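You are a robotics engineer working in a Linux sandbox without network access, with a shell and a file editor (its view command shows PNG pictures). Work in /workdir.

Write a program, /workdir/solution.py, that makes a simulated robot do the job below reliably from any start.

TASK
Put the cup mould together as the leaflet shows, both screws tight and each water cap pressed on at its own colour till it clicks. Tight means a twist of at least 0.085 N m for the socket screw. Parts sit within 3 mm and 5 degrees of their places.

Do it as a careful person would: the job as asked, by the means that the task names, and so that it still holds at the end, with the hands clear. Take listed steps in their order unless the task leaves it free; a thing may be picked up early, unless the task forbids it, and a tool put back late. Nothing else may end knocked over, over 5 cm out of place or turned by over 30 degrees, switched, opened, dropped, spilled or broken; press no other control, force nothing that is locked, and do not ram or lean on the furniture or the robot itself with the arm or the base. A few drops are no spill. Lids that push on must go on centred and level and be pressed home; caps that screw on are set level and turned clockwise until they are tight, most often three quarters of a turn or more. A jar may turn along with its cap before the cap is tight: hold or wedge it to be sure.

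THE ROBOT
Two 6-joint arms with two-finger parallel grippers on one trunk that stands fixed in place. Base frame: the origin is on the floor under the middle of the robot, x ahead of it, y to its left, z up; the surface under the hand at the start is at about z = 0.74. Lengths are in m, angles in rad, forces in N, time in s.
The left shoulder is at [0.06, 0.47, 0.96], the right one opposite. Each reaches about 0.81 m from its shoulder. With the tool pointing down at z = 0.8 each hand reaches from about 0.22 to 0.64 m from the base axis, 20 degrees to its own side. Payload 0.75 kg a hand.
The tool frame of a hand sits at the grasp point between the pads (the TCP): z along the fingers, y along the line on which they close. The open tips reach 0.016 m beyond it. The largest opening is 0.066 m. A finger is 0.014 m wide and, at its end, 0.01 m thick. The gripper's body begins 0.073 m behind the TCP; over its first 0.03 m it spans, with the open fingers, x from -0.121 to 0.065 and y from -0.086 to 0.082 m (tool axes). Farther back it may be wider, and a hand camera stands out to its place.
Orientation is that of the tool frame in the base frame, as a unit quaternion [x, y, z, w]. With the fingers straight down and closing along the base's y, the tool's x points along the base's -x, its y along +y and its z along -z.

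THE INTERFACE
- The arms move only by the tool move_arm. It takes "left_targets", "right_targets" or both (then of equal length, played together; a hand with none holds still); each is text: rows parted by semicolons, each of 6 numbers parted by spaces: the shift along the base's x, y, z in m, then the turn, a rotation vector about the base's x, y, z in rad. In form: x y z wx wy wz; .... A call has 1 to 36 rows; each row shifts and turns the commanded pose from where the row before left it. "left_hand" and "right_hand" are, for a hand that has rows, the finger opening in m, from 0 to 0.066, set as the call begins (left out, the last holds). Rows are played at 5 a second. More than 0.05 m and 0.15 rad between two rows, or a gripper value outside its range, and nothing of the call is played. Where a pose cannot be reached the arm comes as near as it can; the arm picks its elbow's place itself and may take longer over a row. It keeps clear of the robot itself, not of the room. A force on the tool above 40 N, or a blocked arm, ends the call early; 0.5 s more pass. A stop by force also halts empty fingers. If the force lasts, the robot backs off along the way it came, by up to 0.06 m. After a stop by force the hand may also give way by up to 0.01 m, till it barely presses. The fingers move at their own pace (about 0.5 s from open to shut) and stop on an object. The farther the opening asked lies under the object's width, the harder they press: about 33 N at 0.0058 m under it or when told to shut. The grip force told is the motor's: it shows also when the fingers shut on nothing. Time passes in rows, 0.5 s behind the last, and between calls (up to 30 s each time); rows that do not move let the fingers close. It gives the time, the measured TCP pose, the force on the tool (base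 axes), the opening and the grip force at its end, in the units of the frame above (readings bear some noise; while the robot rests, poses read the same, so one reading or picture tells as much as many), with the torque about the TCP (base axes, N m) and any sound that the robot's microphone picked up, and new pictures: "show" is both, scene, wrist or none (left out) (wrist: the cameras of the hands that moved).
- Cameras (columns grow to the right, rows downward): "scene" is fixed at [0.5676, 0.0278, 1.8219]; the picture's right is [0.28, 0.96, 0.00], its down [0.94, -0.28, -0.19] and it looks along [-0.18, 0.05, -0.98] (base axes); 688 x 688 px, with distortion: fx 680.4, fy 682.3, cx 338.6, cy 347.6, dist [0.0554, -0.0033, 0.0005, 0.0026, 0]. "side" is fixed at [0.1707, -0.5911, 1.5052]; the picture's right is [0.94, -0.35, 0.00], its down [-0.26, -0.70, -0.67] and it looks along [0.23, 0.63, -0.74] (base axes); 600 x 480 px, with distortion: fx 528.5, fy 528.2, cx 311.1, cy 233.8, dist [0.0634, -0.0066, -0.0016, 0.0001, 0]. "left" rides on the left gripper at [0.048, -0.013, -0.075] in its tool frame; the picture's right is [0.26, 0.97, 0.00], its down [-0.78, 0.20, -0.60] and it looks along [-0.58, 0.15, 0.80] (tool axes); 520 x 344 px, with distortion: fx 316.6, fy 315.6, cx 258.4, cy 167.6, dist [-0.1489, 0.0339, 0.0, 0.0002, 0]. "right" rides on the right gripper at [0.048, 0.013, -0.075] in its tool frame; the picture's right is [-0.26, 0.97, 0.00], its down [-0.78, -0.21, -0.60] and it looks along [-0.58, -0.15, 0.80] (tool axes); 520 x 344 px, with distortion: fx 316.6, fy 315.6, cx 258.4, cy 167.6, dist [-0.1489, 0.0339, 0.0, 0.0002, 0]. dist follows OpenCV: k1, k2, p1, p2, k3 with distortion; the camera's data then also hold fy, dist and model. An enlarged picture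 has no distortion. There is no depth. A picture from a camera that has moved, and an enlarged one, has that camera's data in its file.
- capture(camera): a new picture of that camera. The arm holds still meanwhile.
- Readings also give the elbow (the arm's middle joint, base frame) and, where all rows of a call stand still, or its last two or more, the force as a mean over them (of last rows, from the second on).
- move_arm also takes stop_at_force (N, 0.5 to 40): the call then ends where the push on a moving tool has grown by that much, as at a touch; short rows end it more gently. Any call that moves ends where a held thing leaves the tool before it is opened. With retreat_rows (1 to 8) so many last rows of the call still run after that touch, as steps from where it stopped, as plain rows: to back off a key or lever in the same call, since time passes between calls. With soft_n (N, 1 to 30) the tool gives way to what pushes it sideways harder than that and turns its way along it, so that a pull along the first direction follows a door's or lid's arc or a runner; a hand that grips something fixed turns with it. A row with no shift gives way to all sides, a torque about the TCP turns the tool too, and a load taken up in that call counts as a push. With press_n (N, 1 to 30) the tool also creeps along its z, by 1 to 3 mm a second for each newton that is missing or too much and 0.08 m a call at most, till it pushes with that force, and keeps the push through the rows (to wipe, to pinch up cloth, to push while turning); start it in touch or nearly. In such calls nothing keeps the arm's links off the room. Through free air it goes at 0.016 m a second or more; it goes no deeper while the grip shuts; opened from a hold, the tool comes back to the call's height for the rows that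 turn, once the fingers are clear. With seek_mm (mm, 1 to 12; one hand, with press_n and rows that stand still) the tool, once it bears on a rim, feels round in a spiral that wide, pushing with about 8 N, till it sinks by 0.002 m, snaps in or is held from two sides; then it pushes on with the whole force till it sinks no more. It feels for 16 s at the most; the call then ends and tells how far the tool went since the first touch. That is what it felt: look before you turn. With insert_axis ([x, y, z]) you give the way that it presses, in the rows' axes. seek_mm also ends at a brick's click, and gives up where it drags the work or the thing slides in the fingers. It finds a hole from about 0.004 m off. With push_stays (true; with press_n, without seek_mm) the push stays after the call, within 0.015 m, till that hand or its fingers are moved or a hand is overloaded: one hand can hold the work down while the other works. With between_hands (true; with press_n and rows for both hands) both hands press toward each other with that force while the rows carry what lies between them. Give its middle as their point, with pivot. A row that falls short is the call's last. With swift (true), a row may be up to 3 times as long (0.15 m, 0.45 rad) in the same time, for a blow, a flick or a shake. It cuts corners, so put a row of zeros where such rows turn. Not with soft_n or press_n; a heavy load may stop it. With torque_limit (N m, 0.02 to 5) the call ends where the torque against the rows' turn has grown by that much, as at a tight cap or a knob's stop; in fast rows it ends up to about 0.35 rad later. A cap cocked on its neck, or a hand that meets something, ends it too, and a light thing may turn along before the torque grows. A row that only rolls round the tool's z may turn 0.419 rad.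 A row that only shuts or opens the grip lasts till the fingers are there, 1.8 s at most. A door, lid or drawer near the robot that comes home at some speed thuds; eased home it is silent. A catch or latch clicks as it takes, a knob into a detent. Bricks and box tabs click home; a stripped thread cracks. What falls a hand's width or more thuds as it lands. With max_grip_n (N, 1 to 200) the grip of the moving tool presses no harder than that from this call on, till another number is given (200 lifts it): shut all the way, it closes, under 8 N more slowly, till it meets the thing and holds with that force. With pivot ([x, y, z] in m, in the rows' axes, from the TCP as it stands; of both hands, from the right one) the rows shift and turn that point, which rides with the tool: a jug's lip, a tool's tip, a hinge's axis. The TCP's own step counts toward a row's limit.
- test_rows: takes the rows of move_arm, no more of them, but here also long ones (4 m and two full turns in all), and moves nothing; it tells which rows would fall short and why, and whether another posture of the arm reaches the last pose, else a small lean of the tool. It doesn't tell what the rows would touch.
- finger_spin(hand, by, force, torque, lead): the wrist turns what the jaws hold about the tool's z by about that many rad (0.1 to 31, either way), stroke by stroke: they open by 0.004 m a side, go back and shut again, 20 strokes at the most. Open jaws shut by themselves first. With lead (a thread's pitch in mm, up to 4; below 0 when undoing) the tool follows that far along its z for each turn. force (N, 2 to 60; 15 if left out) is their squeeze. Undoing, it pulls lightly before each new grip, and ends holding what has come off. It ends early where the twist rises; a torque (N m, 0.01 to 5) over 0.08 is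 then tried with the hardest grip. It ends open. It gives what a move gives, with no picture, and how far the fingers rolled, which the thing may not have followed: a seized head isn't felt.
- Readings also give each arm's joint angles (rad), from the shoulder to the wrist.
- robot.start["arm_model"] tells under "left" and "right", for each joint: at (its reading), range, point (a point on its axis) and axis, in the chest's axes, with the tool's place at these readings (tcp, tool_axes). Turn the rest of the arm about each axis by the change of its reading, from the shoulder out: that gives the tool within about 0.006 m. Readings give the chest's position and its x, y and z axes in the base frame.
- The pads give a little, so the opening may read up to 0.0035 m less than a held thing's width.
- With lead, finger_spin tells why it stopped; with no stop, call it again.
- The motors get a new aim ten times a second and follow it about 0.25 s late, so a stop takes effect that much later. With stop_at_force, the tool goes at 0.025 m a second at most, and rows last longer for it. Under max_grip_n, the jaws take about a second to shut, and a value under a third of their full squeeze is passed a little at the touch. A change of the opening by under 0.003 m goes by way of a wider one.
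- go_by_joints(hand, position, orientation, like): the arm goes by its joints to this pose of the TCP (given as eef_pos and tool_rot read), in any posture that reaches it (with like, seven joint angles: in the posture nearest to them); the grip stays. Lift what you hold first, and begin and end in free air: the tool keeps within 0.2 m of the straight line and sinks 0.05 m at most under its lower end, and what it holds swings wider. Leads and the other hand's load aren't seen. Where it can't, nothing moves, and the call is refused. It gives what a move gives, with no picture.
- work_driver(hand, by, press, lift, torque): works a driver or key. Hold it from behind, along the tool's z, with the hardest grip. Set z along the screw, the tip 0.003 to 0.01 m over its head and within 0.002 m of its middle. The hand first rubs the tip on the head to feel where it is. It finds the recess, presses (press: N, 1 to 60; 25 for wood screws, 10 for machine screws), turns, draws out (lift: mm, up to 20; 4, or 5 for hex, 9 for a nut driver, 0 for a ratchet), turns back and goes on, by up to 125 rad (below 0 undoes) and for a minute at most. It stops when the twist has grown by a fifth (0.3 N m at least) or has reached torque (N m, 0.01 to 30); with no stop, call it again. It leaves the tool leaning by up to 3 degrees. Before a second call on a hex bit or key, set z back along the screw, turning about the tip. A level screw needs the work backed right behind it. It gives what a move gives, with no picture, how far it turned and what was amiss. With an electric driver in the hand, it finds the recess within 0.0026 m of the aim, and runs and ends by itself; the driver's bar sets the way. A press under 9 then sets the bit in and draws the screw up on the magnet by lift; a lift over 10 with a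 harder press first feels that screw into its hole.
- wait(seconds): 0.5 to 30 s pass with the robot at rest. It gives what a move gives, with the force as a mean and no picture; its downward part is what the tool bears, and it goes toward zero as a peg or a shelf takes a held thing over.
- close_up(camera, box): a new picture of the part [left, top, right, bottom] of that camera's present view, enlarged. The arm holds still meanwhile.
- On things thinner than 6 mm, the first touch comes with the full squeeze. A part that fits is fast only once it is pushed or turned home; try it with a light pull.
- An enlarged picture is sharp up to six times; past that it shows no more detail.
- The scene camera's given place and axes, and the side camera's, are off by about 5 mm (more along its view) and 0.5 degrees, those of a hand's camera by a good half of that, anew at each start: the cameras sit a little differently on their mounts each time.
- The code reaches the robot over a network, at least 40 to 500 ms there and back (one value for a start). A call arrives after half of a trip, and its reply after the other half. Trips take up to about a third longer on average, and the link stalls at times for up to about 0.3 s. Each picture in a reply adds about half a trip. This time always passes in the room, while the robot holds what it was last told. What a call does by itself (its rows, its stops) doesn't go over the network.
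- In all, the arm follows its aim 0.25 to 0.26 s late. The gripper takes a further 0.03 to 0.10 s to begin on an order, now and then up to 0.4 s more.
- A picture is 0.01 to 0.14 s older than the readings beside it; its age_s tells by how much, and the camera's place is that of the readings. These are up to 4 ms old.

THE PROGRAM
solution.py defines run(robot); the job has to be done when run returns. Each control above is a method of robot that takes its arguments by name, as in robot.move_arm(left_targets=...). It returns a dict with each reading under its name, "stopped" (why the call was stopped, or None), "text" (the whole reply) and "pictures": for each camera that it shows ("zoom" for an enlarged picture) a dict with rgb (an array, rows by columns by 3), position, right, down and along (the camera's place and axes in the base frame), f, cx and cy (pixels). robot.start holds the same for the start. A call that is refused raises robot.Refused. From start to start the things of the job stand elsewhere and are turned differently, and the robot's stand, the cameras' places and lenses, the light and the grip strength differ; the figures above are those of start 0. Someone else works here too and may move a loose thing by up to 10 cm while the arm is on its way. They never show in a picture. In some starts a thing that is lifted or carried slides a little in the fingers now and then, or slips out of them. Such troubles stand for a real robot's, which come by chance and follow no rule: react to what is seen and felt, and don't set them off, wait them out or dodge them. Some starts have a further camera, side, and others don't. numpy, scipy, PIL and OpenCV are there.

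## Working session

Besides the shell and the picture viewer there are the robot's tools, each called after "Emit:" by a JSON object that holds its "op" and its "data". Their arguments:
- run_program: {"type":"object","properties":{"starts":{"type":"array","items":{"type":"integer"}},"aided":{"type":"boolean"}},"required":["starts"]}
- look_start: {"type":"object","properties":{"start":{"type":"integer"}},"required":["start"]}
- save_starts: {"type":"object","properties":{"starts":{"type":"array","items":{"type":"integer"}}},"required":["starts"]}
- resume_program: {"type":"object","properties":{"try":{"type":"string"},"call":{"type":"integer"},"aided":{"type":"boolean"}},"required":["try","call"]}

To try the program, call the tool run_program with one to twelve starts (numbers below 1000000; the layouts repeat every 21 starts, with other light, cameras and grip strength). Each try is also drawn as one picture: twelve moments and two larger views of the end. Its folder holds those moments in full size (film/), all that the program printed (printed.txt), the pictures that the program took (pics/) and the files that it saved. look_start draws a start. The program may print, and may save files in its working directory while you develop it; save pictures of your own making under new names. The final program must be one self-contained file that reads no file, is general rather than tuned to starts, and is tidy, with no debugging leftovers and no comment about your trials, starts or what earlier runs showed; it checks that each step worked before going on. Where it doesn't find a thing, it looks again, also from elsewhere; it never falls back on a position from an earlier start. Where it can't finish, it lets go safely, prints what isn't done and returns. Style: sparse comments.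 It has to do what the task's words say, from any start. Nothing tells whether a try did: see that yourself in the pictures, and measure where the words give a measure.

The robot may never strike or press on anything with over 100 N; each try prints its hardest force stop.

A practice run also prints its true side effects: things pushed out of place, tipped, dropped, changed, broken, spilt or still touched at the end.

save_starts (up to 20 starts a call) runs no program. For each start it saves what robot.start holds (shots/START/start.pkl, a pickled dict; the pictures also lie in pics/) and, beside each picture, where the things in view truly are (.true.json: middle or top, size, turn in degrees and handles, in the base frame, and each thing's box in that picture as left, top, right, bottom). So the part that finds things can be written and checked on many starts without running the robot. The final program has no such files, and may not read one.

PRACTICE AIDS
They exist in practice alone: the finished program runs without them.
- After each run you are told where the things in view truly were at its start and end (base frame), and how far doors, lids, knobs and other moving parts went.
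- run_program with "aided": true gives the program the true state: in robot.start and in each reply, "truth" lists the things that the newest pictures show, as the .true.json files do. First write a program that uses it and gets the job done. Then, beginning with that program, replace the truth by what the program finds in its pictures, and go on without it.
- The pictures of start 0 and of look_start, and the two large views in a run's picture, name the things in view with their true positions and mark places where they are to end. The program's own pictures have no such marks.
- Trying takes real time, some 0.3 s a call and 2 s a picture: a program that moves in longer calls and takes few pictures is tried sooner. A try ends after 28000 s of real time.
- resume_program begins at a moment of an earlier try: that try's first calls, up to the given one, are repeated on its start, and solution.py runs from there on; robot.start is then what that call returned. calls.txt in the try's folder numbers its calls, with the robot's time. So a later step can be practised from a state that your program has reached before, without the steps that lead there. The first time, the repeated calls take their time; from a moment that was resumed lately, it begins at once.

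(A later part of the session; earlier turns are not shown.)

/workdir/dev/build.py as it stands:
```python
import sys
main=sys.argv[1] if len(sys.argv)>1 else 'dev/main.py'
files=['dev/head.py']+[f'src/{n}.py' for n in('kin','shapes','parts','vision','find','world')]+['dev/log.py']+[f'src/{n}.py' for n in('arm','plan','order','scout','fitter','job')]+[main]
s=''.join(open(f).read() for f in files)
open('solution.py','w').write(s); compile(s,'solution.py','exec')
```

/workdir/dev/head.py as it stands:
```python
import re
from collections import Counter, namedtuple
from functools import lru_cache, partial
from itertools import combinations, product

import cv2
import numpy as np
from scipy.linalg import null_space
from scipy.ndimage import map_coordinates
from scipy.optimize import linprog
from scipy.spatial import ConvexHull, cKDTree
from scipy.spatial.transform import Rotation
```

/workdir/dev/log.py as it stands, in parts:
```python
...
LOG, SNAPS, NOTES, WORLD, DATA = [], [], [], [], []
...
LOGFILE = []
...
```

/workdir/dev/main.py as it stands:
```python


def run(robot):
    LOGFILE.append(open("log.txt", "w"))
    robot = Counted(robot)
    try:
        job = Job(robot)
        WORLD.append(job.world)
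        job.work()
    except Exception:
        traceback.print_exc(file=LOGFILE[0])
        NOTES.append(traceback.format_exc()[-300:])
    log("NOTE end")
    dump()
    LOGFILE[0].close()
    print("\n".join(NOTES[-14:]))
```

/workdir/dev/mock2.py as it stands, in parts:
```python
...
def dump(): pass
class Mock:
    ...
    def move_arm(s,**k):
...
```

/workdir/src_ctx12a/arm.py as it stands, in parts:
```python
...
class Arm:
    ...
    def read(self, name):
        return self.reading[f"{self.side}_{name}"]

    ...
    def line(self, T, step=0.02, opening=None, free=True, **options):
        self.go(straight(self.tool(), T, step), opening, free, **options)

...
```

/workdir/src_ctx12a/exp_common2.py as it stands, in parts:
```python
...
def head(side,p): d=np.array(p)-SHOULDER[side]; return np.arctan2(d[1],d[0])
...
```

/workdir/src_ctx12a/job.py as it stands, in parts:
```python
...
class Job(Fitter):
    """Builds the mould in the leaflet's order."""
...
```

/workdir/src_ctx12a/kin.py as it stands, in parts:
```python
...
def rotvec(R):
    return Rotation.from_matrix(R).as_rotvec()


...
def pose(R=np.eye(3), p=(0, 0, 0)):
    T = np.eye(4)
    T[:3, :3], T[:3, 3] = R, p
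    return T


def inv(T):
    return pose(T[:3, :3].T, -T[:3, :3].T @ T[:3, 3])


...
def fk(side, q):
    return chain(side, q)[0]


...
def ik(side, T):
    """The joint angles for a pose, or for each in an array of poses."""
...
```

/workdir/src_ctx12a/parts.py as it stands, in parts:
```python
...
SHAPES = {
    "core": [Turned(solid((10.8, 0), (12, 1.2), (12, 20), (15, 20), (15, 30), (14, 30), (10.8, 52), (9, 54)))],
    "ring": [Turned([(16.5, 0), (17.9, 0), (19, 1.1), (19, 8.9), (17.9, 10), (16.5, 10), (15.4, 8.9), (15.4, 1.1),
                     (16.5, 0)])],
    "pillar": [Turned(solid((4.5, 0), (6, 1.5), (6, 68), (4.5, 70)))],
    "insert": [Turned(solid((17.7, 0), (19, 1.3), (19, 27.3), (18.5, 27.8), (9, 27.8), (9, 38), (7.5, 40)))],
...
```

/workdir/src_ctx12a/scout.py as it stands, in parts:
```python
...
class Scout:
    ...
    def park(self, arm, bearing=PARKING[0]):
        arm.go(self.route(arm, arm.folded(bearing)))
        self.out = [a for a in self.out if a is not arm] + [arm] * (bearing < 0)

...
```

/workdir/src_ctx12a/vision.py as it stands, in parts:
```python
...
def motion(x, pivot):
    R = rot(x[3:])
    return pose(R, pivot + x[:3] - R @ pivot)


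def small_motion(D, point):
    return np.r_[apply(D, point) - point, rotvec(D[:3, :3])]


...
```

```bash
cd /workdir && cat > dev/z5.py <<'E'
import pickle,numpy as np,sys
exec(open('dev/head.py').read()); exec(open('src/kin.py').read())
np.set_printoptions(precision=1,suppress=True,linewidth=240,formatter={'float':lambda v:f'{v:5.1f}'})
for s,name,dname,d in ((37,'A','35',(0,0,0,1,0,-1)),(39,'A','35',(0,0,0,1,0,-1)),(39,'B','2',(0,0,1,0,0,0)),(37,'C','35',(0,0,0,1,0,-1))):
    out=pickle.load(open(f'runs/025_start{s}/ik.pkl','rb')); print(s,name,dname)
    for o in out:
        if o[:3]==(name,dname,'ramp'):
            c=o[4]+np.array(d)*o[3]*1e-3; A=fk('left',c); T=fk('left',o[5])
            print(f'{o[3]:4d}',(o[5]-o[4])*1e3,'| aim',(A[:3,3]*1e3).round(1),'rot',rotvec(A[:3,:3]@fk('left',o[4])[:3,:3].T)*1e3,'got',rotvec(T[:3,:3]@fk('left',o[4])[:3,:3].T)*1e3,(T-fk('left',o[4]))[:3,3]*1e3)
E
python3 dev/z5.py
```

```text
37 A 35
   3 [  0.0  23.8   5.3  -6.5   6.3   8.0] | aim [662.3 114.2 1109.2] rot [  0.4   0.2   1.3] got [ 17.2  29.6  -5.1] [  1.7  -1.9 -20.2]
   6 [  0.0  23.8   5.3   8.5   6.3  -7.0] | aim [662.4 114.5 1109.1] rot [  0.8   0.4   2.6] got [ 19.2  30.5   1.4] [  2.3  -0.8 -20.5]
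   9 [  0.0  23.8   5.3   8.5   6.3  -7.0] | aim [662.5 114.7 1109.1] rot [  1.2   0.5   3.9] got [ 19.2  30.5   1.4] [  2.3  -0.8 -20.5]
  12 [  0.0  23.8   5.3   8.5   6.3  -7.0] | aim [662.6 114.9 1109.0] rot [  1.5   0.7   5.1] got [ 19.2  30.5   1.4] [  2.3  -0.8 -20.5]
  15 [  0.0  23.8   7.3   8.5   6.3  -7.0] | aim [662.8 115.1 1108.9] rot [  1.9   0.9   6.4] got [ 20.2  32.2   1.4] [  2.2  -0.7 -21.5]
  18 [  0.0  23.8   7.3   8.5   8.3  -7.0] | aim [662.9 115.4 1108.9] rot [  2.3   1.0   7.7] got [ 21.1  33.9   0.9] [  2.0  -0.7 -21.8]
  21 [  0.0  23.8   5.3   8.5   8.3  -7.0] | aim [663.0 115.6 1108.8] rot [  2.7   1.2   9.0] got [ 20.2  32.2   0.9] [  2.1  -0.8 -20.9]
  24 [  0.0  23.8   5.3  26.5  13.3 -28.0] | aim [663.1 115.8 1108.7] rot [  3.1   1.3  10.3] got [ 22.7  38.9   8.8] [  2.4   0.6 -22.1]
  21 [  0.0  23.8   5.3  22.5   6.3 -25.0] | aim [663.0 115.6 1108.8] rot [  2.7   1.2   9.0] got [ 18.1  33.3   9.1] [  2.9   0.3 -20.8]
  18 [  0.0  23.8   7.3  22.5   6.3 -25.0] | aim [662.9 115.4 1108.9] rot [  2.3   1.0   7.7] got [ 19.1  35.1   9.1] [  2.8   0.4 -21.8]
  15 [  0.0  23.8   7.3  22.5   6.3 -25.0] | aim [662.8 115.1 1108.9] rot [  1.9   0.9   6.4] got [ 19.1  35.1   9.1] [  2.8   0.4 -21.8]
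  12 [  0.0  21.8   7.3  21.5   6.3 -25.0] | aim [662.6 114.9 1109.0] rot [  1.5   0.7   5.1] got [ 17.3  33.8   9.1] [  2.5   0.4 -20.4]
   9 [  0.0  21.8   7.3  22.5   4.3 -25.0] | aim [662.5 114.7 1109.1] rot [  1.2   0.5   3.9] got [ 17.2  31.7   9.6] [  2.7   0.5 -20.0]
   6 [  0.0  21.8   8.3  22.5   4.3 -25.0] | aim [662.4 114.5 1109.1] rot [  0.8   0.4   2.6] got [ 17.7  32.5   9.6] [  2.7   0.5 -20.5]
   3 [  0.0  21.8   8.3  26.5   4.3 -28.0] | aim [662.3 114.2 1109.2] rot [  0.4   0.2   1.3] got [ 18.9  32.2  10.9] [  2.8   0.8 -20.6]
   0 [  0.0  21.8   8.3   5.5   6.3  -7.0] | aim [662.1 114.0 1109.3] rot [  0.0   0.0   0.0] got [ 17.1  32.8   1.3] [  1.8  -0.8 -20.5]
  -3 [  0.0  21.8   8.3   8.5   6.3  -7.0] | aim [662.0 113.8 1109.3] rot [ -0.4  -0.2  -1.3] got [ 19.7  31.4   1.4] [  1.9  -0.5 -20.6]
  -6 [  0.0  21.8   7.3   8.5   6.3  -7.0] | aim [661.9 113.6 1109.4] rot [ -0.8  -0.4  -2.6] got [ 19.2  30.5   1.4] [  1.9  -0.6 -20.1]
  -9 [  0.0  21.8   7.3   8.5   6.3  -9.0] | aim [661.8 113.4 1109.5] rot [ -1.2  -0.6  -3.8] got [ 17.7  31.6   2.2] [  1.9  -0.6 -20.1]
 -12 [  0.0  21.8   5.3 -17.5  11.3  12.0] | aim [661.7 113.1 1109.6] rot [ -1.6  -0.7  -5.1] got [ 11.8  35.2  -8.3] [  0.5  -2.6 -19.4]
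 -15 [  0.0  21.8   5.3 -17.5  11.3  14.0] | aim [661.5 112.9 1109.6] rot [ -2.0  -0.9  -6.4] got [ 13.3  34.1  -9.2] [  0.5  -2.6 -19.4]
 -18 [  0.0  21.8   5.3 -17.5  11.3  14.0] | aim [661.4 112.7 1109.7] rot [ -2.4  -1.1  -7.7] got [ 13.3  34.1  -9.2] [  0.5  -2.6 -19.4]
 -21 [  0.0  21.8   5.3 -17.5  11.3  14.0] | aim [661.3 112.5 1109.8] rot [ -2.8  -1.3  -8.9] got [ 13.3  34.1  -9.2] [  0.5  -2.6 -19.4]
 -24 [  0.0  21.8   5.3 -15.5  13.3  12.0] | aim [661.2 112.3 1109.9] rot [ -3.2  -1.5 -10.2] got [ 14.5  35.9  -8.8] [  0.4  -2.5 -19.8]
39 A 35
   3 [  0.0  21.9  15.3  -4.5  -1.7   3.0] | aim [664.1 115.6 1107.1] rot [  0.4   0.2   1.3] got [ 15.2  31.7  -0.9] [  1.6  -1.2 -22.3]
   6 [  0.0  21.9  15.3  -4.5  -1.7   3.0] | aim [664.2 115.8 1107.0] rot [  0.8   0.3   2.6] got [ 15.2  31.7  -0.9] [  1.6  -1.2 -22.3]
   9 [  0.0  21.9  15.3  -7.5  -1.7   7.0] | aim [664.3 116.1 1107.0] rot [  1.2   0.5   3.9] got [ 15.5  31.0  -2.6] [  1.5  -1.4 -22.2]
  12 [  0.0  21.9  15.3  -7.5  -1.7   7.0] | aim [664.5 116.3 1106.9] rot [  1.6   0.6   5.3] got [ 15.5  31.0  -2.6] [  1.5  -1.4 -22.2]
  15 [  0.0  21.9  17.3  16.5  -3.7 -13.0] | aim [664.6 116.5 1106.9] rot [  1.9   0.8   6.6] got [ 21.8  30.2   6.6] [  2.5   0.4 -23.4]
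  18 [  0.0  21.9  17.3  16.5  -3.7 -13.0] | aim [664.7 116.7 1106.8] rot [  2.3   0.9   7.9] got [ 21.8  30.2   6.6] [  2.5   0.4 -23.4]
  21 [  0.0  21.9  17.3  16.5  -3.7 -13.0] | aim [664.8 117.0 1106.7] rot [  2.7   1.1   9.2] got [ 21.8  30.2   6.6] [  2.5   0.4 -23.4]
  24 [  0.0  21.9  17.3  16.5  -3.7 -13.0] | aim [665.0 117.2 1106.7] rot [  3.1   1.2  10.5] got [ 21.8  30.2   6.6] [  2.5   0.4 -23.4]
  21 [  0.0  20.9  17.3  16.5  -3.7 -13.0] | aim [664.8 117.0 1106.7] rot [  2.7   1.1   9.2] got [ 21.3  29.3   6.6] [  2.4   0.5 -22.7]
  18 [  0.0  20.9  18.3  16.5  -3.7 -13.0] | aim [664.7 116.7 1106.8] rot [  2.3   0.9   7.9] got [ 21.8  30.2   6.6] [  2.3   0.5 -23.1]
  15 [  0.0  20.9  18.3  16.5  -3.7 -13.0] | aim [664.6 116.5 1106.9] rot [  1.9   0.8   6.6] got [ 21.8  30.2   6.6] [  2.3   0.5 -23.1]
  12 [  0.0  20.9  18.3  20.5  -3.7 -18.0] | aim [664.5 116.3 1106.9] rot [  1.6   0.6   5.3] got [ 21.6  30.9   8.8] [  2.5   0.9 -23.2]
   9 [  0.0  20.9  18.3  20.5  -3.7 -18.0] | aim [664.3 116.1 1107.0] rot [  1.2   0.5   3.9] got [ 21.6  30.9   8.8] [  2.5   0.9 -23.2]
   6 [  0.0  20.9  18.3  -0.5  -0.7  -4.0] | aim [664.2 115.8 1107.0] rot [  0.8   0.3   2.6] got [ 15.0  36.1   1.8] [  1.3  -0.7 -23.3]
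   3 [  0.0  20.9  18.3  -0.5  -0.7  -4.0] | aim [664.1 115.6 1107.1] rot [  0.4   0.2   1.3] got [ 15.0  36.1   1.8] [  1.3  -0.7 -23.3]
   0 [  0.0  20.9  17.3  -0.5  -0.7  -4.0] | aim [664.0 115.4 1107.2] rot [  0.0   0.0   0.0] got [ 14.5  35.3   1.8] [  1.4  -0.8 -22.8]
  -3 [  0.0  20.9  17.3  -0.5  -0.7  -4.0] | aim [663.8 115.2 1107.2] rot [ -0.4  -0.2  -1.3] got [ 14.5  35.3   1.8] [  1.4  -0.8 -22.8]
  -6 [  0.0  20.9  17.3 -19.5   1.3  17.0] | aim [663.7 114.9 1107.3] rot [ -0.8  -0.3  -2.6] got [ 14.3  34.8  -7.8] [  0.4  -2.2 -22.7]
  -9 [  0.0  20.9  17.3 -19.5   1.3  17.0] | aim [663.6 114.7 1107.4] rot [ -1.2  -0.5  -3.9] got [ 14.3  34.8  -7.8] [  0.4  -2.2 -22.7]
 -12 [  0.0  20.9  17.3 -19.5   1.3  17.0] | aim [663.4 114.5 1107.5] rot [ -1.6  -0.7  -5.2] got [ 14.3  34.8  -7.8] [  0.4  -2.2 -22.7]
 -15 [  0.0  20.9  17.3 -19.5   1.3  17.0] | aim [663.3 114.2 1107.5] rot [ -2.0  -0.9  -6.6] got [ 14.3  34.8  -7.8] [  0.4  -2.2 -22.7]
 -18 [  0.0  20.9  17.3 -19.5   1.3  17.0] | aim [663.2 114.0 1107.6] rot [ -2.4  -1.1  -7.9] got [ 14.3  34.8  -7.8] [  0.4  -2.2 -22.7]
 -21 [  0.0  20.9  17.3 -19.5   1.3  17.0] | aim [663.1 113.8 1107.7] rot [ -2.8  -1.3  -9.2] got [ 14.3  34.8  -7.8] [  0.4  -2.2 -22.7]
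 -24 [  0.0  20.9  17.3 -19.5   1.3  17.0] | aim [662.9 113.6 1107.7] rot [ -3.2  -1.5 -10.5] got [ 14.3  34.8  -7.8] [  0.4  -2.2 -22.7]
39 B 2
   3 [ -0.0  20.5   2.7  -0.9  16.1   5.0] | aim [651.2 127.5 1083.3] rot [  1.4   2.6  -0.0] got [ 21.4  32.6  -5.3] [ -0.2  -0.3 -17.6]
   6 [ -0.0  22.5  19.7  -0.9   4.1   5.0] | aim [651.0 127.6 1082.0] rot [  2.9   5.3  -0.0] got [ 24.5  39.0  -4.0] [  0.4  -0.5 -24.6]
   9 [ -0.0  22.5  26.7  -0.9  -2.9   5.0] | aim [650.9 127.7 1080.7] rot [  4.3   7.9  -0.0] got [ 24.4  39.1  -3.3] [  0.9  -0.6 -26.7]
  12 [ -0.0  22.5  28.7   2.1   0.1   5.0] | aim [650.7 127.8 1079.4] rot [  5.7  10.5  -0.0] got [ 29.4  42.0  -3.0] [  0.6   0.1 -28.0]
  15 [ -0.0  20.5  12.7   2.1  18.1   5.0] | aim [650.5 127.9 1078.1] rot [  7.2  13.2  -0.0] got [ 29.7  41.7  -4.8] [ -0.8   0.6 -22.2]
  18 [ -0.0  20.5  12.7   2.1  18.1   5.0] | aim [650.4 128.0 1076.7] rot [  8.6  15.8  -0.0] got [ 29.7  41.7  -4.8] [ -0.8   0.6 -22.2]
  21 [ -0.0  22.5  35.7   2.1   4.1   5.0] | aim [650.2 128.1 1075.4] rot [ 10.0  18.4  -0.0] got [ 34.7  51.6  -3.4] [ -0.5   0.6 -31.6]
  24 [ -0.0  22.5  35.7   2.1   2.1   5.0] | aim [650.0 128.2 1074.1] rot [ 11.5  21.1  -0.0] got [ 33.7  49.9  -3.2] [ -0.2   0.5 -31.3]
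  21 [ -0.0  22.5  35.7   2.1   2.1   5.0] | aim [650.2 128.1 1075.4] rot [ 10.0  18.4  -0.0] got [ 33.7  49.9  -3.2] [ -0.2   0.5 -31.3]
  18 [ -0.0  20.5  31.7   2.1   5.1   5.0] | aim [650.4 128.0 1076.7] rot [  8.6  15.8  -0.0] got [ 32.4  47.2  -3.5] [ -0.5   0.6 -28.7]
  15 [ -0.0  20.5  17.7   2.1  14.1   3.0] | aim [650.5 127.9 1078.1] rot [  7.2  13.2  -0.0] got [ 29.0  43.5  -3.0] [ -0.6   0.6 -23.8]
  12 [ -0.0  24.5  -3.3   2.1  26.1   3.0] | aim [650.7 127.8 1079.4] rot [  5.7  10.5  -0.0] got [ 26.8  38.9  -4.2] [ -0.5   0.3 -19.2]
   9 [ -0.0  29.5  -4.3  -2.9  21.1   3.0] | aim [650.9 127.7 1080.7] rot [  4.3   7.9  -0.0] got [ 22.0  40.5  -5.0] [  0.3  -1.0 -21.3]
   6 [ -0.0  27.5  -3.3  -2.9  19.1   3.0] | aim [651.0 127.6 1082.0] rot [  2.9   5.3  -0.0] got [ 20.5  37.9  -4.7] [  0.3  -1.0 -20.1]
   3 [ -0.0  27.5  -8.3  -2.9  25.1   3.0] | aim [651.2 127.5 1083.3] rot [  1.4   2.6  -0.0] got [ 21.1  38.6  -5.4] [ -0.2  -0.8 -18.8]
   0 [ -0.0  29.5   3.7   2.1  12.1  -3.0] | aim [651.3 127.4 1084.6] rot [  0.0   0.0   0.0] got [ 22.0  40.0   1.3] [  1.4  -0.5 -23.6]
  -3 [ -0.0  29.5   9.7   6.1   4.1  -3.0] | aim [651.5 127.4 1085.9] rot [ -1.4  -2.6  -0.0] got [ 24.3  36.5   3.0] [  2.3  -0.2 -25.2]
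  -6 [ -0.0  27.5  -4.3   6.1  14.1  -3.0] | aim [651.7 127.3 1087.3] rot [ -2.9  -5.3  -0.0] got [ 21.6  31.1   2.1] [  1.8   0.0 -19.1]
  -9 [ -0.0  27.5  -3.3   8.1  14.1  -3.0] | aim [651.8 127.2 1088.6] rot [ -4.3  -7.9  -0.0] got [ 23.8  31.0   2.5] [  1.9   0.3 -19.6]
 -12 [ -0.0  29.5 -24.3   8.1  19.1  -3.0] | aim [651.9 127.1 1089.9] rot [ -5.7 -10.5  -0.0] got [ 17.2  18.6   2.1] [  2.7  -0.2 -12.5]
 -15 [ -0.0  27.5 -13.3   8.1  16.1  -3.0] | aim [652.1 127.0 1091.2] rot [ -7.2 -13.2  -0.0] got [ 20.0  24.0   2.4] [  2.2   0.1 -15.5]
 -18 [ -0.0  29.5 -20.3   8.1  21.1  -3.0] | aim [652.2 127.0 1092.5] rot [ -8.6 -15.8  -0.0] got [ 20.1  23.9   1.9] [  2.2   0.1 -14.6]
 -21 [ -0.0  27.5 -22.3   8.1  21.1  -3.0] | aim [652.3 126.9 1093.8] rot [-10.0 -18.4  -0.0] got [ 18.2  20.4   1.9] [  2.1   0.1 -12.3]
 -24 [ -0.0  27.5 -24.3   4.1  14.1  -3.0] | aim [652.5 126.8 1095.2] rot [-11.5 -21.1   0.0] got [ 10.3  14.4   1.6] [  2.8  -0.9 -10.4]
37 C 35
   3 [  0.0  15.7   9.1   1.3   1.7   0.0] | aim [462.2 229.7 1047.6] rot [  2.1  -0.8   2.8] got [ 13.8  22.7  -0.2] [ -0.6   0.6 -10.6]
   6 [  0.0  15.7   9.1   1.3   1.7   2.0] | aim [462.5 230.3 1047.6] rot [  4.2  -1.6   5.7] got [ 14.1  22.3  -2.1] [ -0.6   0.6 -10.6]
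   9 [  0.0  15.7   9.1   8.3   3.7  -7.0] | aim [462.7 230.8 1047.5] rot [  6.2  -2.4   8.5] got [ 19.7  22.5   6.2] [ -0.3   2.0 -10.9]
  12 [  0.0  15.7   9.1   8.3   3.7  -7.0] | aim [463.0 231.3 1047.5] rot [  8.3  -3.2  11.4] got [ 19.7  22.5   6.2] [ -0.3   2.0 -10.9]
  15 [  0.0  15.7   9.1   8.3   3.7  -7.0] | aim [463.3 231.8 1047.4] rot [ 10.4  -4.1  14.2] got [ 19.7  22.5   6.2] [ -0.3   2.0 -10.9]
  18 [  0.0  15.7   9.1  22.3   3.7 -15.0] | aim [463.6 232.3 1047.4] rot [ 12.5  -4.9  17.1] got [ 30.5  17.4  13.6] [  0.9   4.3 -11.1]
  21 [  0.0  15.7   9.1  22.3   1.7 -15.0] | aim [463.8 232.8 1047.3] rot [ 14.5  -5.7  19.9] got [ 29.6  15.6  13.8] [  1.3   4.2 -11.0]
  24 [  0.0  15.7   9.1  22.3   1.7 -15.0] | aim [464.1 233.3 1047.3] rot [ 16.6  -6.6  22.8] got [ 29.6  15.6  13.8] [  1.3   4.2 -11.0]
  21 [  0.0  15.7   9.1  22.3   1.7 -15.0] | aim [463.8 232.8 1047.3] rot [ 14.5  -5.7  19.9] got [ 29.6  15.6  13.8] [  1.3   4.2 -11.0]
  18 [  0.0  15.7   9.1  22.3   1.7 -15.0] | aim [463.6 232.3 1047.4] rot [ 12.5  -4.9  17.1] got [ 29.6  15.6  13.8] [  1.3   4.2 -11.0]
  15 [  0.0  15.7   9.1  22.3   1.7 -15.0] | aim [463.3 231.8 1047.4] rot [ 10.4  -4.1  14.2] got [ 29.6  15.6  13.8] [  1.3   4.2 -11.0]
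  12 [  0.0  15.7   9.1  15.3   5.7  -8.0] | aim [463.0 231.3 1047.5] rot [  8.3  -3.2  11.4] got [ 26.6  21.1   6.8] [ -0.1   3.3 -11.1]
   9 [  0.0  15.7   9.1  15.3   3.7  -8.0] | aim [462.7 230.8 1047.5] rot [  6.2  -2.4   8.5] got [ 25.6  19.4   7.0] [  0.3   3.1 -11.0]
   6 [  0.0  15.7   9.1   6.3   1.7  -1.0] | aim [462.5 230.3 1047.6] rot [  4.2  -1.6   5.7] got [ 18.0  20.5   0.6] [ -0.2   1.5 -10.7]
   3 [  0.0  15.7   9.1   6.3   1.7  -1.0] | aim [462.2 229.7 1047.6] rot [  2.1  -0.8   2.8] got [ 18.0  20.5   0.6] [ -0.2   1.5 -10.7]
   0 [  0.0  15.7   9.1   6.3   1.7  -3.0] | aim [461.9 229.2 1047.7] rot [  0.0   0.0   0.0] got [ 17.7  20.9   2.6] [ -0.2   1.5 -10.7]
  -3 [  0.0  15.7   7.1   1.3   8.7   2.0] | aim [461.7 228.7 1047.8] rot [ -2.1   0.8  -2.8] got [ 16.5  26.6  -2.9] [ -1.5   1.0 -10.3]
  -6 [  0.0  15.7   7.1  -3.7   1.7  12.0] | aim [461.4 228.2 1047.8] rot [ -4.2   1.6  -5.7] got [ 10.5  20.8 -11.6] [ -0.7  -0.4  -9.8]
  -9 [  0.0  15.7   7.1  -3.7   1.7  12.0] | aim [461.1 227.7 1047.9] rot [ -6.3   2.3  -8.5] got [ 10.5  20.8 -11.6] [ -0.7  -0.4  -9.8]
 -12 [  0.0  15.7   7.1  -3.7   1.7  12.0] | aim [460.8 227.2 1048.0] rot [ -8.4   3.1 -11.4] got [ 10.5  20.8 -11.6] [ -0.7  -0.4  -9.8]
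 -15 [  0.0  15.7   7.1  -3.7   1.7  12.0] | aim [460.6 226.7 1048.0] rot [-10.5   3.9 -14.2] got [ 10.5  20.8 -11.6] [ -0.7  -0.4  -9.8]
 -18 [  0.0  15.7   7.1 -17.7  -0.3  21.0] | aim [460.3 226.2 1048.1] rot [-12.6   4.6 -17.0] got [ -1.3  23.7 -19.7] [ -1.6  -2.9  -9.4]
 -21 [  0.0  15.7   9.1 -17.7  -0.3  21.0] | aim [460.0 225.7 1048.2] rot [-14.7   5.4 -19.9] got [ -0.3  25.5 -19.7] [ -2.0  -2.8 -10.1]
 -24 [  0.0  15.7   9.1 -17.7  -0.3  21.0] | aim [459.7 225.2 1048.2] rot [-16.8   6.1 -22.7] got [ -0.3  25.5 -19.7] [ -2.0  -2.8 -10.1]
```

```bash
cd /workdir && cat > dev/x_ik3.py <<'E'


def run(robot):
    LOGFILE.append(open("log.txt", "w"))
    job = Job(robot)
    WORLD.append(job.world)
    left, right = job.arms
    job.world.bodies = lambda *a: [(SHAPES["screw"], pose(p=(2, 2, 0)))]
    job.park(right)
    out, arm = [], left
    def step(name, x, n):
        for k in range(n):
            r = robot.move_arm(left_targets=" ".join(f"{v:.7f}" for v in x))
            arm.reading = r
            arm.aim = motion(np.array(x), arm.aim[:3, 3]) @ arm.aim
            out.append((name, np.array(x), arm.aim.copy(), arm.q, r["left_eef_pos"], r["left_tool_rot"]))
        return r
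    arm.line(fk("left", np.array((-0.5, 0.62, 0.95, -0.1, 0.3, -0.1))), 0.04)
    for s, n in ((1, 30), (-1, 45), (1, 30)):
        r = step("rz", (0, 0, 0, 0, 0, s * 0.0008), n)
    print(r["text"])
    arm.line(fk("left", np.array((-0.5, 0.75, 0.55, -0.1, 1.0, -0.1))), 0.04)
    for s, n in ((-1, 24), (1, 36), (-1, 20)):
        step("x", (s * 0.00015, 0, 0, 0, 0, 0), n)
    for s, n in ((1, 20), (-1, 30)):
        step("ry", (0, 0, 0, 0, s * 0.001, 0), n)
    pickle.dump(out, open("ik.pkl", "wb"))
E
python3 dev/build.py dev/x_ik3.py
```

```text
(no output)
```

Emit:
{"op": "run_program", "data": {"starts": [37]}}

```text
start 37: the program ran to its end; ended at 199 s after 239 calls; force stops 0; side effects: none; picture: runs/027_start37/film.png
truly, at the start (base frame, m): blue stripper plate middle [0.427, 0.343, 0.745], turned 101.0 degrees; thick cavity plate middle [0.484, 0.198, 0.754], turned -1.0 degrees; black runner plate middle [0.616, 0.42, 0.747], turned 107.0 degrees; guide pillar middle [0.597, 0.13, 0.779], turned -90.0 degrees; copper core middle [0.506, -0.229, 0.767], turned 92.0 degrees; brass stripper ring middle [0.471, -0.142, 0.745], turned 92.0 degrees; steel cavity insert middle [0.285, 0.019, 0.76], turned -77.0 degrees; guide pillar middle [0.597, 0.085, 0.779], turned -90.0 degrees; copper core middle [0.349, -0.026, 0.767], turned 49.0 degrees; brass stripper ring middle [0.53, -0.324, 0.745], turned -145.0 degrees; steel cavity insert middle [0.316, -0.225, 0.76], turned 90.0 degrees; sprue bush middle [0.41, 0.065, 0.765], turned 43.0 degrees; wide locating ring middle [0.327, -0.156, 0.746], turned 6.0 degrees; socket screw middle [0.618, 0.022, 0.752], turned 158.0 degrees; socket screw middle [0.553, 0.038, 0.752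], turned 151.0 degrees; blue water cap middle [0.363, 0.172, 0.753], turned 168.0 degrees
truly, at the end (base frame, m): blue stripper plate middle [0.427, 0.343, 0.745], turned 101.0 degrees; thick cavity plate middle [0.484, 0.198, 0.754], turned -1.0 degrees; black runner plate middle [0.616, 0.42, 0.747], turned 107.0 degrees; guide pillar middle [0.597, 0.13, 0.779], turned -90.0 degrees; copper core middle [0.506, -0.229, 0.767], turned 92.0 degrees; brass stripper ring middle [0.471, -0.142, 0.745], turned 92.0 degrees; steel cavity insert middle [0.285, 0.019, 0.76], turned -77.0 degrees; guide pillar middle [0.597, 0.085, 0.779], turned -90.0 degrees; copper core middle [0.349, -0.026, 0.767], turned 49.0 degrees; brass stripper ring middle [0.53, -0.324, 0.745], turned -145.0 degrees; steel cavity insert middle [0.316, -0.225, 0.76], turned 90.0 degrees; sprue bush middle [0.41, 0.065, 0.765], turned 43.0 degrees; wide locating ring middle [0.327, -0.156, 0.746], turned 6.0 degrees; socket screw middle [0.618, 0.022, 0.752], turned 158.0 degrees; socket screw middle [0.553, 0.038, 0.752], turned 151.0 degrees; blue water cap middle [0.363, 0.172, 0.753], turned 168.0 degrees
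t: 95.0
left_eef_pos: [0.6873, 0.1245, 1.1122]
left_tool_rot: [0.123, 0.792, -0.212, 0.56]
left_contact_force: [-2.7, 1.6, -0.4]
left_wrist_torque: [0.02, -0.04, -0.01]
left_gripper_width: 0.0658
left_gripper_force: 0.0
left_joint angles: [0.499, 0.628, 0.0, 0.939, 0.056, 0.291, 0.148]
left_elbow: [0.2577, 0.3654, 1.167]
right_eef_pos: [0.2163, -0.6768, 0.9822]
right_tool_rot: [0.442, 0.897, -0.002, 0.006]
right_contact_force: [0.7, 0.3, 0.2]
right_wrist_torque: [0.0, 0.02, -0.02]
right_gripper_width: 0.0659
right_gripper_force: 0.1
right_joint angles: [-0.923, -0.3, 0.0, 2.149, 0.002, 1.283, -0.009]
right_elbow: [0.0394, -0.4418, 1.2637]
left joints allow a turn about the tool's z of: [3.142, -2.967]
chest position: [-0.0, 0.0, 0.9599]
chest axes: [[1.0, 0.0, 0.0], [0.0, 1.0, 0.0], [0.0, 0.0, 1.0]]
```

```bash
cd /workdir; python3 dev/build.py && cat runs/027_start37/printed.txt | head -30; cat > dev/z6.py <<'E'
import pickle,numpy as np,sys
out=pickle.load(open(sys.argv[1],'rb'))
for name in dict.fromkeys(o[0] for o in out):
    r=[o for o in out if o[0]==name]; q0=r[0][3]; c=0; last=None; print(name)
    for o in r:
        c+=o[1].sum()*1e3
        d=((o[3]-q0)*1e3).round().astype(int)
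        if last is None or np.abs(d-last).max()>2: print(f'  {c:6.2f}',d); last=d
E
python3 dev/z6.py runs/027_start37/ik.pkl
```

```text
t: 95.0
left_eef_pos: [0.6873, 0.1245, 1.1122]
left_tool_rot: [0.123, 0.792, -0.212, 0.56]
left_contact_force: [-2.7, 1.6, -0.4]
left_wrist_torque: [0.02, -0.04, -0.01]
left_gripper_width: 0.0658
left_gripper_force: 0.0
left_joint angles: [0.499, 0.628, 0.0, 0.939, 0.056, 0.291, 0.148]
left_elbow: [0.2577, 0.3654, 1.167]
right_eef_pos: [0.2163, -0.6768, 0.9822]
right_tool_rot: [0.442, 0.897, -0.002, 0.006]
right_contact_force: [0.7, 0.3, 0.2]
right_wrist_torque: [0.0, 0.02, -0.02]
right_gripper_width: 0.0659
right_gripper_force: 0.1
right_joint angles: [-0.923, -0.3, 0.0, 2.149, 0.002, 1.283, -0.009]
right_elbow: [0.0394, -0.4418, 1.2637]
left joints allow a turn about the tool's z of: [3.142, -2.967]
chest position: [-0.0, 0.0, 0.9599]
chest axes: [[1.0, 0.0, 0.0], [0.0, 1.0, 0.0], [0.0, 0.0, 1.0]]
rz
    0.80 [0 0 0 0 0 0]
    4.00 [  0   0  -2  33  -3 -30]
    8.00 [  0   1  -3  33  -7 -28]
    9.60 [  0   1  -2  68  -7 -68]
   15.20 [  0   3  -2  71  -8 -70]
   19.20 [  -4    3   -3  117   -7 -119]
   16.80 [ -4   5  -3  92  -3 -91]
   16.00 [ -4   5  -3  92  -7 -93]
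   11.20 [ -4   5  -3  57  -7 -58]
    8.00 [ -4   5  -3  57  -1 -58]
    3.20 [  0   7  -5   1 -12  -2]
   -4.00 [  0   7  -2   1 -12  -2]
   -5.60 [  2   7  -3 -32  -5  33]
   -6.40 [  2   7  -3 -25  -5  26]
   -7.20 [  2   7  -3 -23  -5  23]
  -11.20 [  5   7  -3 -65  -5  73]
  -10.40 [  5   7  -3 -48  -3  52]
   -9.60 [  5   7  -3 -41  -3  47]
   -4.80 [  5   7  -5 -14  -1  14]
    2.40 [  3   8  -7  31  -7 -28]
   12.00 [  0   8  -5  64  -7 -66]
x
   -0.15 [0 0 0 0 0 0]
   -2.25 [ 0  1  5  0 -4  0]
   -2.40 [ 0  1 14  0 -9  0]
   -3.60 [-2  1 18  0 -9  0]
   -1.50 [-2 -2 11  0 -5  2]
   -0.60 [-2  0  7  0 -4  2]
    0.15 [-2  0  2  0  0  2]
    0.30 [-2  0 -2  0  2  2]
    1.35 [-2  1 -5  0  2  2]
    1.65 [-2  3 -9  0  5  2]
    1.65 [ -2   8 -17   0   7   2]
    1.35 [ -2  10 -21   0  10   2]
    0.75 [-2 12 -9  0  3  2]
   -0.30 [-2 12 -5  0  2  2]
ry
    1.00 [0 0 0 0 0 0]
    7.00 [ 0 -4 -9  0 12 -2]
    8.00 [  0  -2 -21   0  22  -2]
   13.00 [  0  -2 -25   0  22  -2]
   14.00 [  0   0 -28  -2  29  -3]
   19.00 [  0   2 -32  -2  31  -3]
    7.00 [ 0  7  7 -2 -2 -2]
    5.00 [ 0  5 -4 -2  7 -2]
    0.00 [  0   5  14   2 -11  -2]
   -4.00 [ 0  3 10  3 -6 -2]
   -5.00 [  0   3  26   3 -21  -2]
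   -6.00 [  0   2  33   3 -25  -2]
  -10.00 [  0  -7  50   7 -42  -2]
```

```bash
cd /workdir && cat > dev/x_ik3.py <<'E'


def run(robot):
    LOGFILE.append(open("log.txt", "w"))
    job = Job(robot)
    WORLD.append(job.world)
    left, right = job.arms
    job.world.bodies = lambda *a: [(SHAPES["screw"], pose(p=(2, 2, 0)))]
    job.park(right)
    out, arm = [], left
    def send(name, x):
        x = np.r_[np.round(x[:3], 4), np.round(x[3:], 4 if name == "small" else 3)]
        r = robot.move_arm(left_targets=" ".join(f"{v:.7f}" for v in x))
        arm.reading = r
        arm.aim = motion(x, arm.aim[:3, 3]) @ arm.aim
        out.append((name, x, arm.aim.copy(), arm.q, r["left_eef_pos"], r["left_tool_rot"]))
    def ramp(name, d, n):
        q = ik("left", arm.aim)
        for k in range(n):
            q = q + np.array(d) * 1e-3
            send(name, small_motion(fk("left", q) @ inv(arm.aim), arm.aim[:3, 3]))
    arm.line(fk("left", np.array((-0.5, 0.62, 0.95, -0.1, 0.3, -0.1))), 0.04)
    ramp("roll", (0, 0, 0, 3, 0, 25), 25)
    ramp("roll", (0, 0, 0, -3, 0, -27), 25)
    ramp("swing", (5, 0, 0, 3, 0, -3), 25)
    ramp("swing", (-5.5, 0, 0, -3, 0, 3), 25)
    for s in (1, -1):
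        for k in range(50):
            send("small", np.array((0, 0, 0, 0, 0, s * 0.0004)))
    for s in (1, -1):
        for k in range(30):
            send("one", np.array((0, 0, 0, 0, 0, s * 0.001)))
    pickle.dump(out, open("ik.pkl", "wb"))
E
python3 dev/build.py dev/x_ik3.py
```

```text
(no output)
```

Emit:
{"op": "run_program", "data": {"starts": [37]}}

```text
start 37: the program ran to its end; ended at 217 s after 263 calls; force stops 0; side effects: none; picture: runs/028_start37/film.png
truly, at the start (base frame, m): blue stripper plate middle [0.427, 0.343, 0.745], turned 101.0 degrees; thick cavity plate middle [0.484, 0.198, 0.754], turned -1.0 degrees; black runner plate middle [0.616, 0.42, 0.747], turned 107.0 degrees; guide pillar middle [0.597, 0.13, 0.779], turned -90.0 degrees; copper core middle [0.506, -0.229, 0.767], turned 92.0 degrees; brass stripper ring middle [0.471, -0.142, 0.745], turned 92.0 degrees; steel cavity insert middle [0.285, 0.019, 0.76], turned -77.0 degrees; guide pillar middle [0.597, 0.085, 0.779], turned -90.0 degrees; copper core middle [0.349, -0.026, 0.767], turned 49.0 degrees; brass stripper ring middle [0.53, -0.324, 0.745], turned -145.0 degrees; steel cavity insert middle [0.316, -0.225, 0.76], turned 90.0 degrees; sprue bush middle [0.41, 0.065, 0.765], turned 43.0 degrees; wide locating ring middle [0.327, -0.156, 0.746], turned 6.0 degrees; socket screw middle [0.618, 0.022, 0.752], turned 158.0 degrees; socket screw middle [0.553, 0.038, 0.752], turned 151.0 degrees; blue water cap middle [0.363, 0.172, 0.753], turned 168.0 degrees
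truly, at the end (base frame, m): blue stripper plate middle [0.427, 0.343, 0.745], turned 101.0 degrees; thick cavity plate middle [0.484, 0.198, 0.754], turned -1.0 degrees; black runner plate middle [0.616, 0.42, 0.747], turned 107.0 degrees; guide pillar middle [0.597, 0.13, 0.779], turned -90.0 degrees; copper core middle [0.506, -0.229, 0.767], turned 92.0 degrees; brass stripper ring middle [0.471, -0.142, 0.745], turned 92.0 degrees; steel cavity insert middle [0.285, 0.019, 0.76], turned -77.0 degrees; guide pillar middle [0.597, 0.085, 0.779], turned -90.0 degrees; copper core middle [0.349, -0.026, 0.767], turned 49.0 degrees; brass stripper ring middle [0.53, -0.324, 0.745], turned -145.0 degrees; steel cavity insert middle [0.316, -0.225, 0.76], turned 90.0 degrees; sprue bush middle [0.41, 0.065, 0.765], turned 43.0 degrees; wide locating ring middle [0.327, -0.156, 0.746], turned 6.0 degrees; socket screw middle [0.618, 0.022, 0.752], turned 158.0 degrees; socket screw middle [0.553, 0.038, 0.752], turned 151.0 degrees; blue water cap middle [0.363, 0.172, 0.753], turned 168.0 degrees
```

```bash
cd /workdir; python3 dev/build.py; cat > dev/z6.py <<'E'
import pickle,numpy as np,sys
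exec(open('dev/head.py').read()); exec(open('src/kin.py').read())
out=pickle.load(open(sys.argv[1],'rb'))
for name in dict.fromkeys(o[0] for o in out):
    r=[o for o in out if o[0]==name]; print(name)
    A=np.array([ik('left',o[2]) for o in r]); Q=np.array([o[3] for o in r])
    for j in (3,4) if name!='roll' else (3,4,5):
        if j==3: print(' aim3',' '.join(f'{v:.0f}' for v in A[:,j]*1e3))
        if j==3: print(' got3',' '.join(f'{v:.0f}' for v in Q[:,j]*1e3))
        print(f' err{j}',' '.join(f'{v:.0f}' for v in (Q-A)[:,j]*1e3))
E
python3 dev/z6.py runs/028_start37/ik.pkl
```

```text
roll
 aim3 -122 -118 -118 -114 -110 -106 -107 -102 -97 -98 -93 -90 -85 -86 -81 -77 -73 -74 -68 -65 -65 -60 -57 -52 -52 -53 -56 -63 -64 -67 -68 -71 -77 -79 -80 -84 -89 -91 -93 -96 -102 -104 -105 -108 -110 -116 -118 -119 -121 -127
 got3 -119 -105 -113 -96 -103 -82 -91 -66 -77 -91 -66 -80 -63 -75 -54 -66 -44 -54 -63 -38 -52 -24 -42 -19 -21 -51 -44 -30 -30 -37 -40 -45 -66 -61 -79 -77 -70 -77 -80 -87 -98 -94 -87 -93 -99 -105 -96 -108 -110 -106
 err3 3 13 5 18 7 24 16 36 20 7 27 10 22 11 27 11 29 20 5 27 13 36 15 33 31 2 12 33 34 30 28 26 11 18 1 7 19 14 13 9 4 10 18 15 11 11 22 11 11 21
 err4 6 4 6 6 5 7 8 7 7 7 7 10 5 4 4 3 5 5 7 0 4 2 4 4 6 6 7 7 2 3 2 3 3 9 10 9 10 15 11 2 3 11 10 10 7 6 5 3 4 7
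 err5 -5 -19 -8 -22 -9 -33 -17 -41 -24 -15 -34 -11 -27 -15 -36 -15 -36 -23 -9 -32 -18 -35 -17 -38 -36 -0 -7 -27 -31 -32 -29 -27 -6 -18 2 -7 -18 -11 -2 1 2 -6 -13 -12 -6 -5 -12 -8 -8 -15
swing
 aim3 -124 -120 -117 -116 -113 -110 -106 -102 -99 -100 -96 -91 -87 -84 -81 -77 -78 -74 -71 -68 -62 -59 -60 -57 -53 -55 -60 -62 -63 -70 -71 -73 -78 -80 -81 -87 -88 -95 -96 -97 -104 -104 -106 -112 -112 -115 -122 -123 -124 -129
 got3 -105 -126 -119 -115 -110 -124 -99 -98 -96 -96 -96 -89 -87 -84 -68 -80 -84 -79 -79 -61 -59 -65 -56 -56 -56 -35 -49 -65 -47 -58 -58 -65 -63 -59 -59 -59 -70 -75 -73 -77 -89 -72 -75 -91 -93 -91 -103 -108 -108 -105
 err3 19 -6 -2 1 3 -14 7 4 3 4 0 2 0 0 13 -3 -6 -5 -8 7 3 -6 4 1 -3 20 11 -3 16 12 13 8 15 21 22 28 18 20 23 20 15 32 31 21 19 24 19 15 16 24
 err4 12 12 12 5 11 12 11 9 15 5 8 2 2 4 17 17 11 8 10 10 10 13 11 8 10 10 8 10 6 10 8 11 11 10 15 15 6 10 10 13 4 10 14 12 12 5 7 7 7 16
small
 aim3 -127 -126 -124 -122 -120 -118 -116 -114 -112 -111 -109 -107 -105 -103 -101 -99 -98 -96 -94 -92 -90 -88 -86 -84 -82 -81 -79 -77 -75 -73 -71 -69 -67 -66 -64 -62 -60 -58 -56 -54 -52 -50 -49 -47 -45 -43 -41 -39 -37 -35 -37 -39 -41 -43 -45 -47 -49 -50 -52 -54 -56 -58 -60 -62 -64 -66 -67 -69 -71 -73 -75 -77 -79 -81 -82 -84 -86 -88 -90 -92 -94 -96 -98 -99 -101 -103 -105 -107 -109 -111 -112 -114 -116 -118 -120 -122 -124 -126 -127 -129
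 got3 -105 -105 -105 -105 -105 -105 -105 -105 -105 -105 -105 -105 -105 -105 -105 -105 -105 -105 -105 -105 -105 -105 -105 -105 -105 -105 -75 -84 -84 -84 -84 -84 -84 -84 -84 -84 -84 -84 -84 -35 -33 -33 -33 -33 -33 -33 -33 -33 -33 -33 -33 -33 -33 -33 -33 -33 -33 -33 -33 -33 -33 -33 -33 -33 -30 -63 -63 -68 -68 -68 -68 -68 -68 -68 -68 -68 -68 -68 -68 -68 -68 -103 -103 -103 -103 -103 -103 -103 -105 -105 -105 -105 -105 -105 -105 -105 -105 -105 -105 -105
 err3 22 21 19 17 15 13 11 9 7 6 4 2 -0 -2 -4 -6 -7 -9 -11 -13 -15 -17 -19 -21 -23 -24 4 -7 -9 -11 -13 -15 -17 -18 -20 -22 -24 -26 -28 19 19 17 16 14 12 10 8 6 4 2 4 6 8 10 12 14 16 17 19 21 23 25 27 29 34 3 4 1 3 5 7 9 11 13 14 16 18 20 22 24 26 -7 -5 -4 -2 0 2 4 4 6 7 9 11 13 15 17 19 21 22 24
 err4 16 16 16 16 16 16 16 16 16 18 18 18 19 19 19 19 19 19 19 19 19 19 19 19 19 19 8 10 10 10 11 11 11 11 11 11 11 11 11 11 11 11 11 11 11 11 11 11 11 11 11 11 11 11 11 11 11 11 11 11 11 11 11 11 11 11 11 11 11 10 10 10 10 10 10 10 10 10 10 10 10 10 10 10 10 10 12 11 11 11 11 11 11 11 11 11 11 11 11 11
one
 aim3 -125 -120 -115 -111 -106 -101 -97 -92 -87 -82 -78 -73 -68 -64 -59 -54 -49 -45 -40 -35 -31 -26 -21 -16 -12 -7 -2 3 7 12 7 3 -2 -7 -12 -16 -21 -26 -31 -35 -40 -45 -49 -54 -59 -64 -68 -73 -78 -82 -87 -92 -97 -101 -106 -111 -115 -120 -125 -129
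 got3 -105 -105 -105 -105 -105 -105 -105 -105 -105 -72 -72 -75 -75 -75 -75 -26 -24 -24 -24 -24 -24 -24 -24 -24 -24 16 16 16 16 16 16 16 16 16 -3 -3 -3 -3 -3 -3 -3 -3 -37 -38 -38 -38 -38 -38 -38 -38 -86 -86 -86 -86 -86 -86 -86 -86 -86 -86
 err3 20 15 10 6 1 -4 -8 -13 -18 10 6 -2 -7 -11 -16 28 25 21 16 11 7 2 -3 -8 -12 23 18 13 9 4 9 13 18 23 9 13 18 23 28 32 37 42 12 16 21 26 30 35 40 44 1 6 11 15 20 25 29 34 39 43
 err4 11 11 11 11 11 12 12 12 12 17 13 13 14 14 14 14 14 14 14 14 14 14 14 14 14 14 14 14 14 14 14 14 14 14 14 14 14 14 14 14 14 14 7 7 7 7 7 6 6 6 13 13 13 15 14 14 14 14 14 14
```

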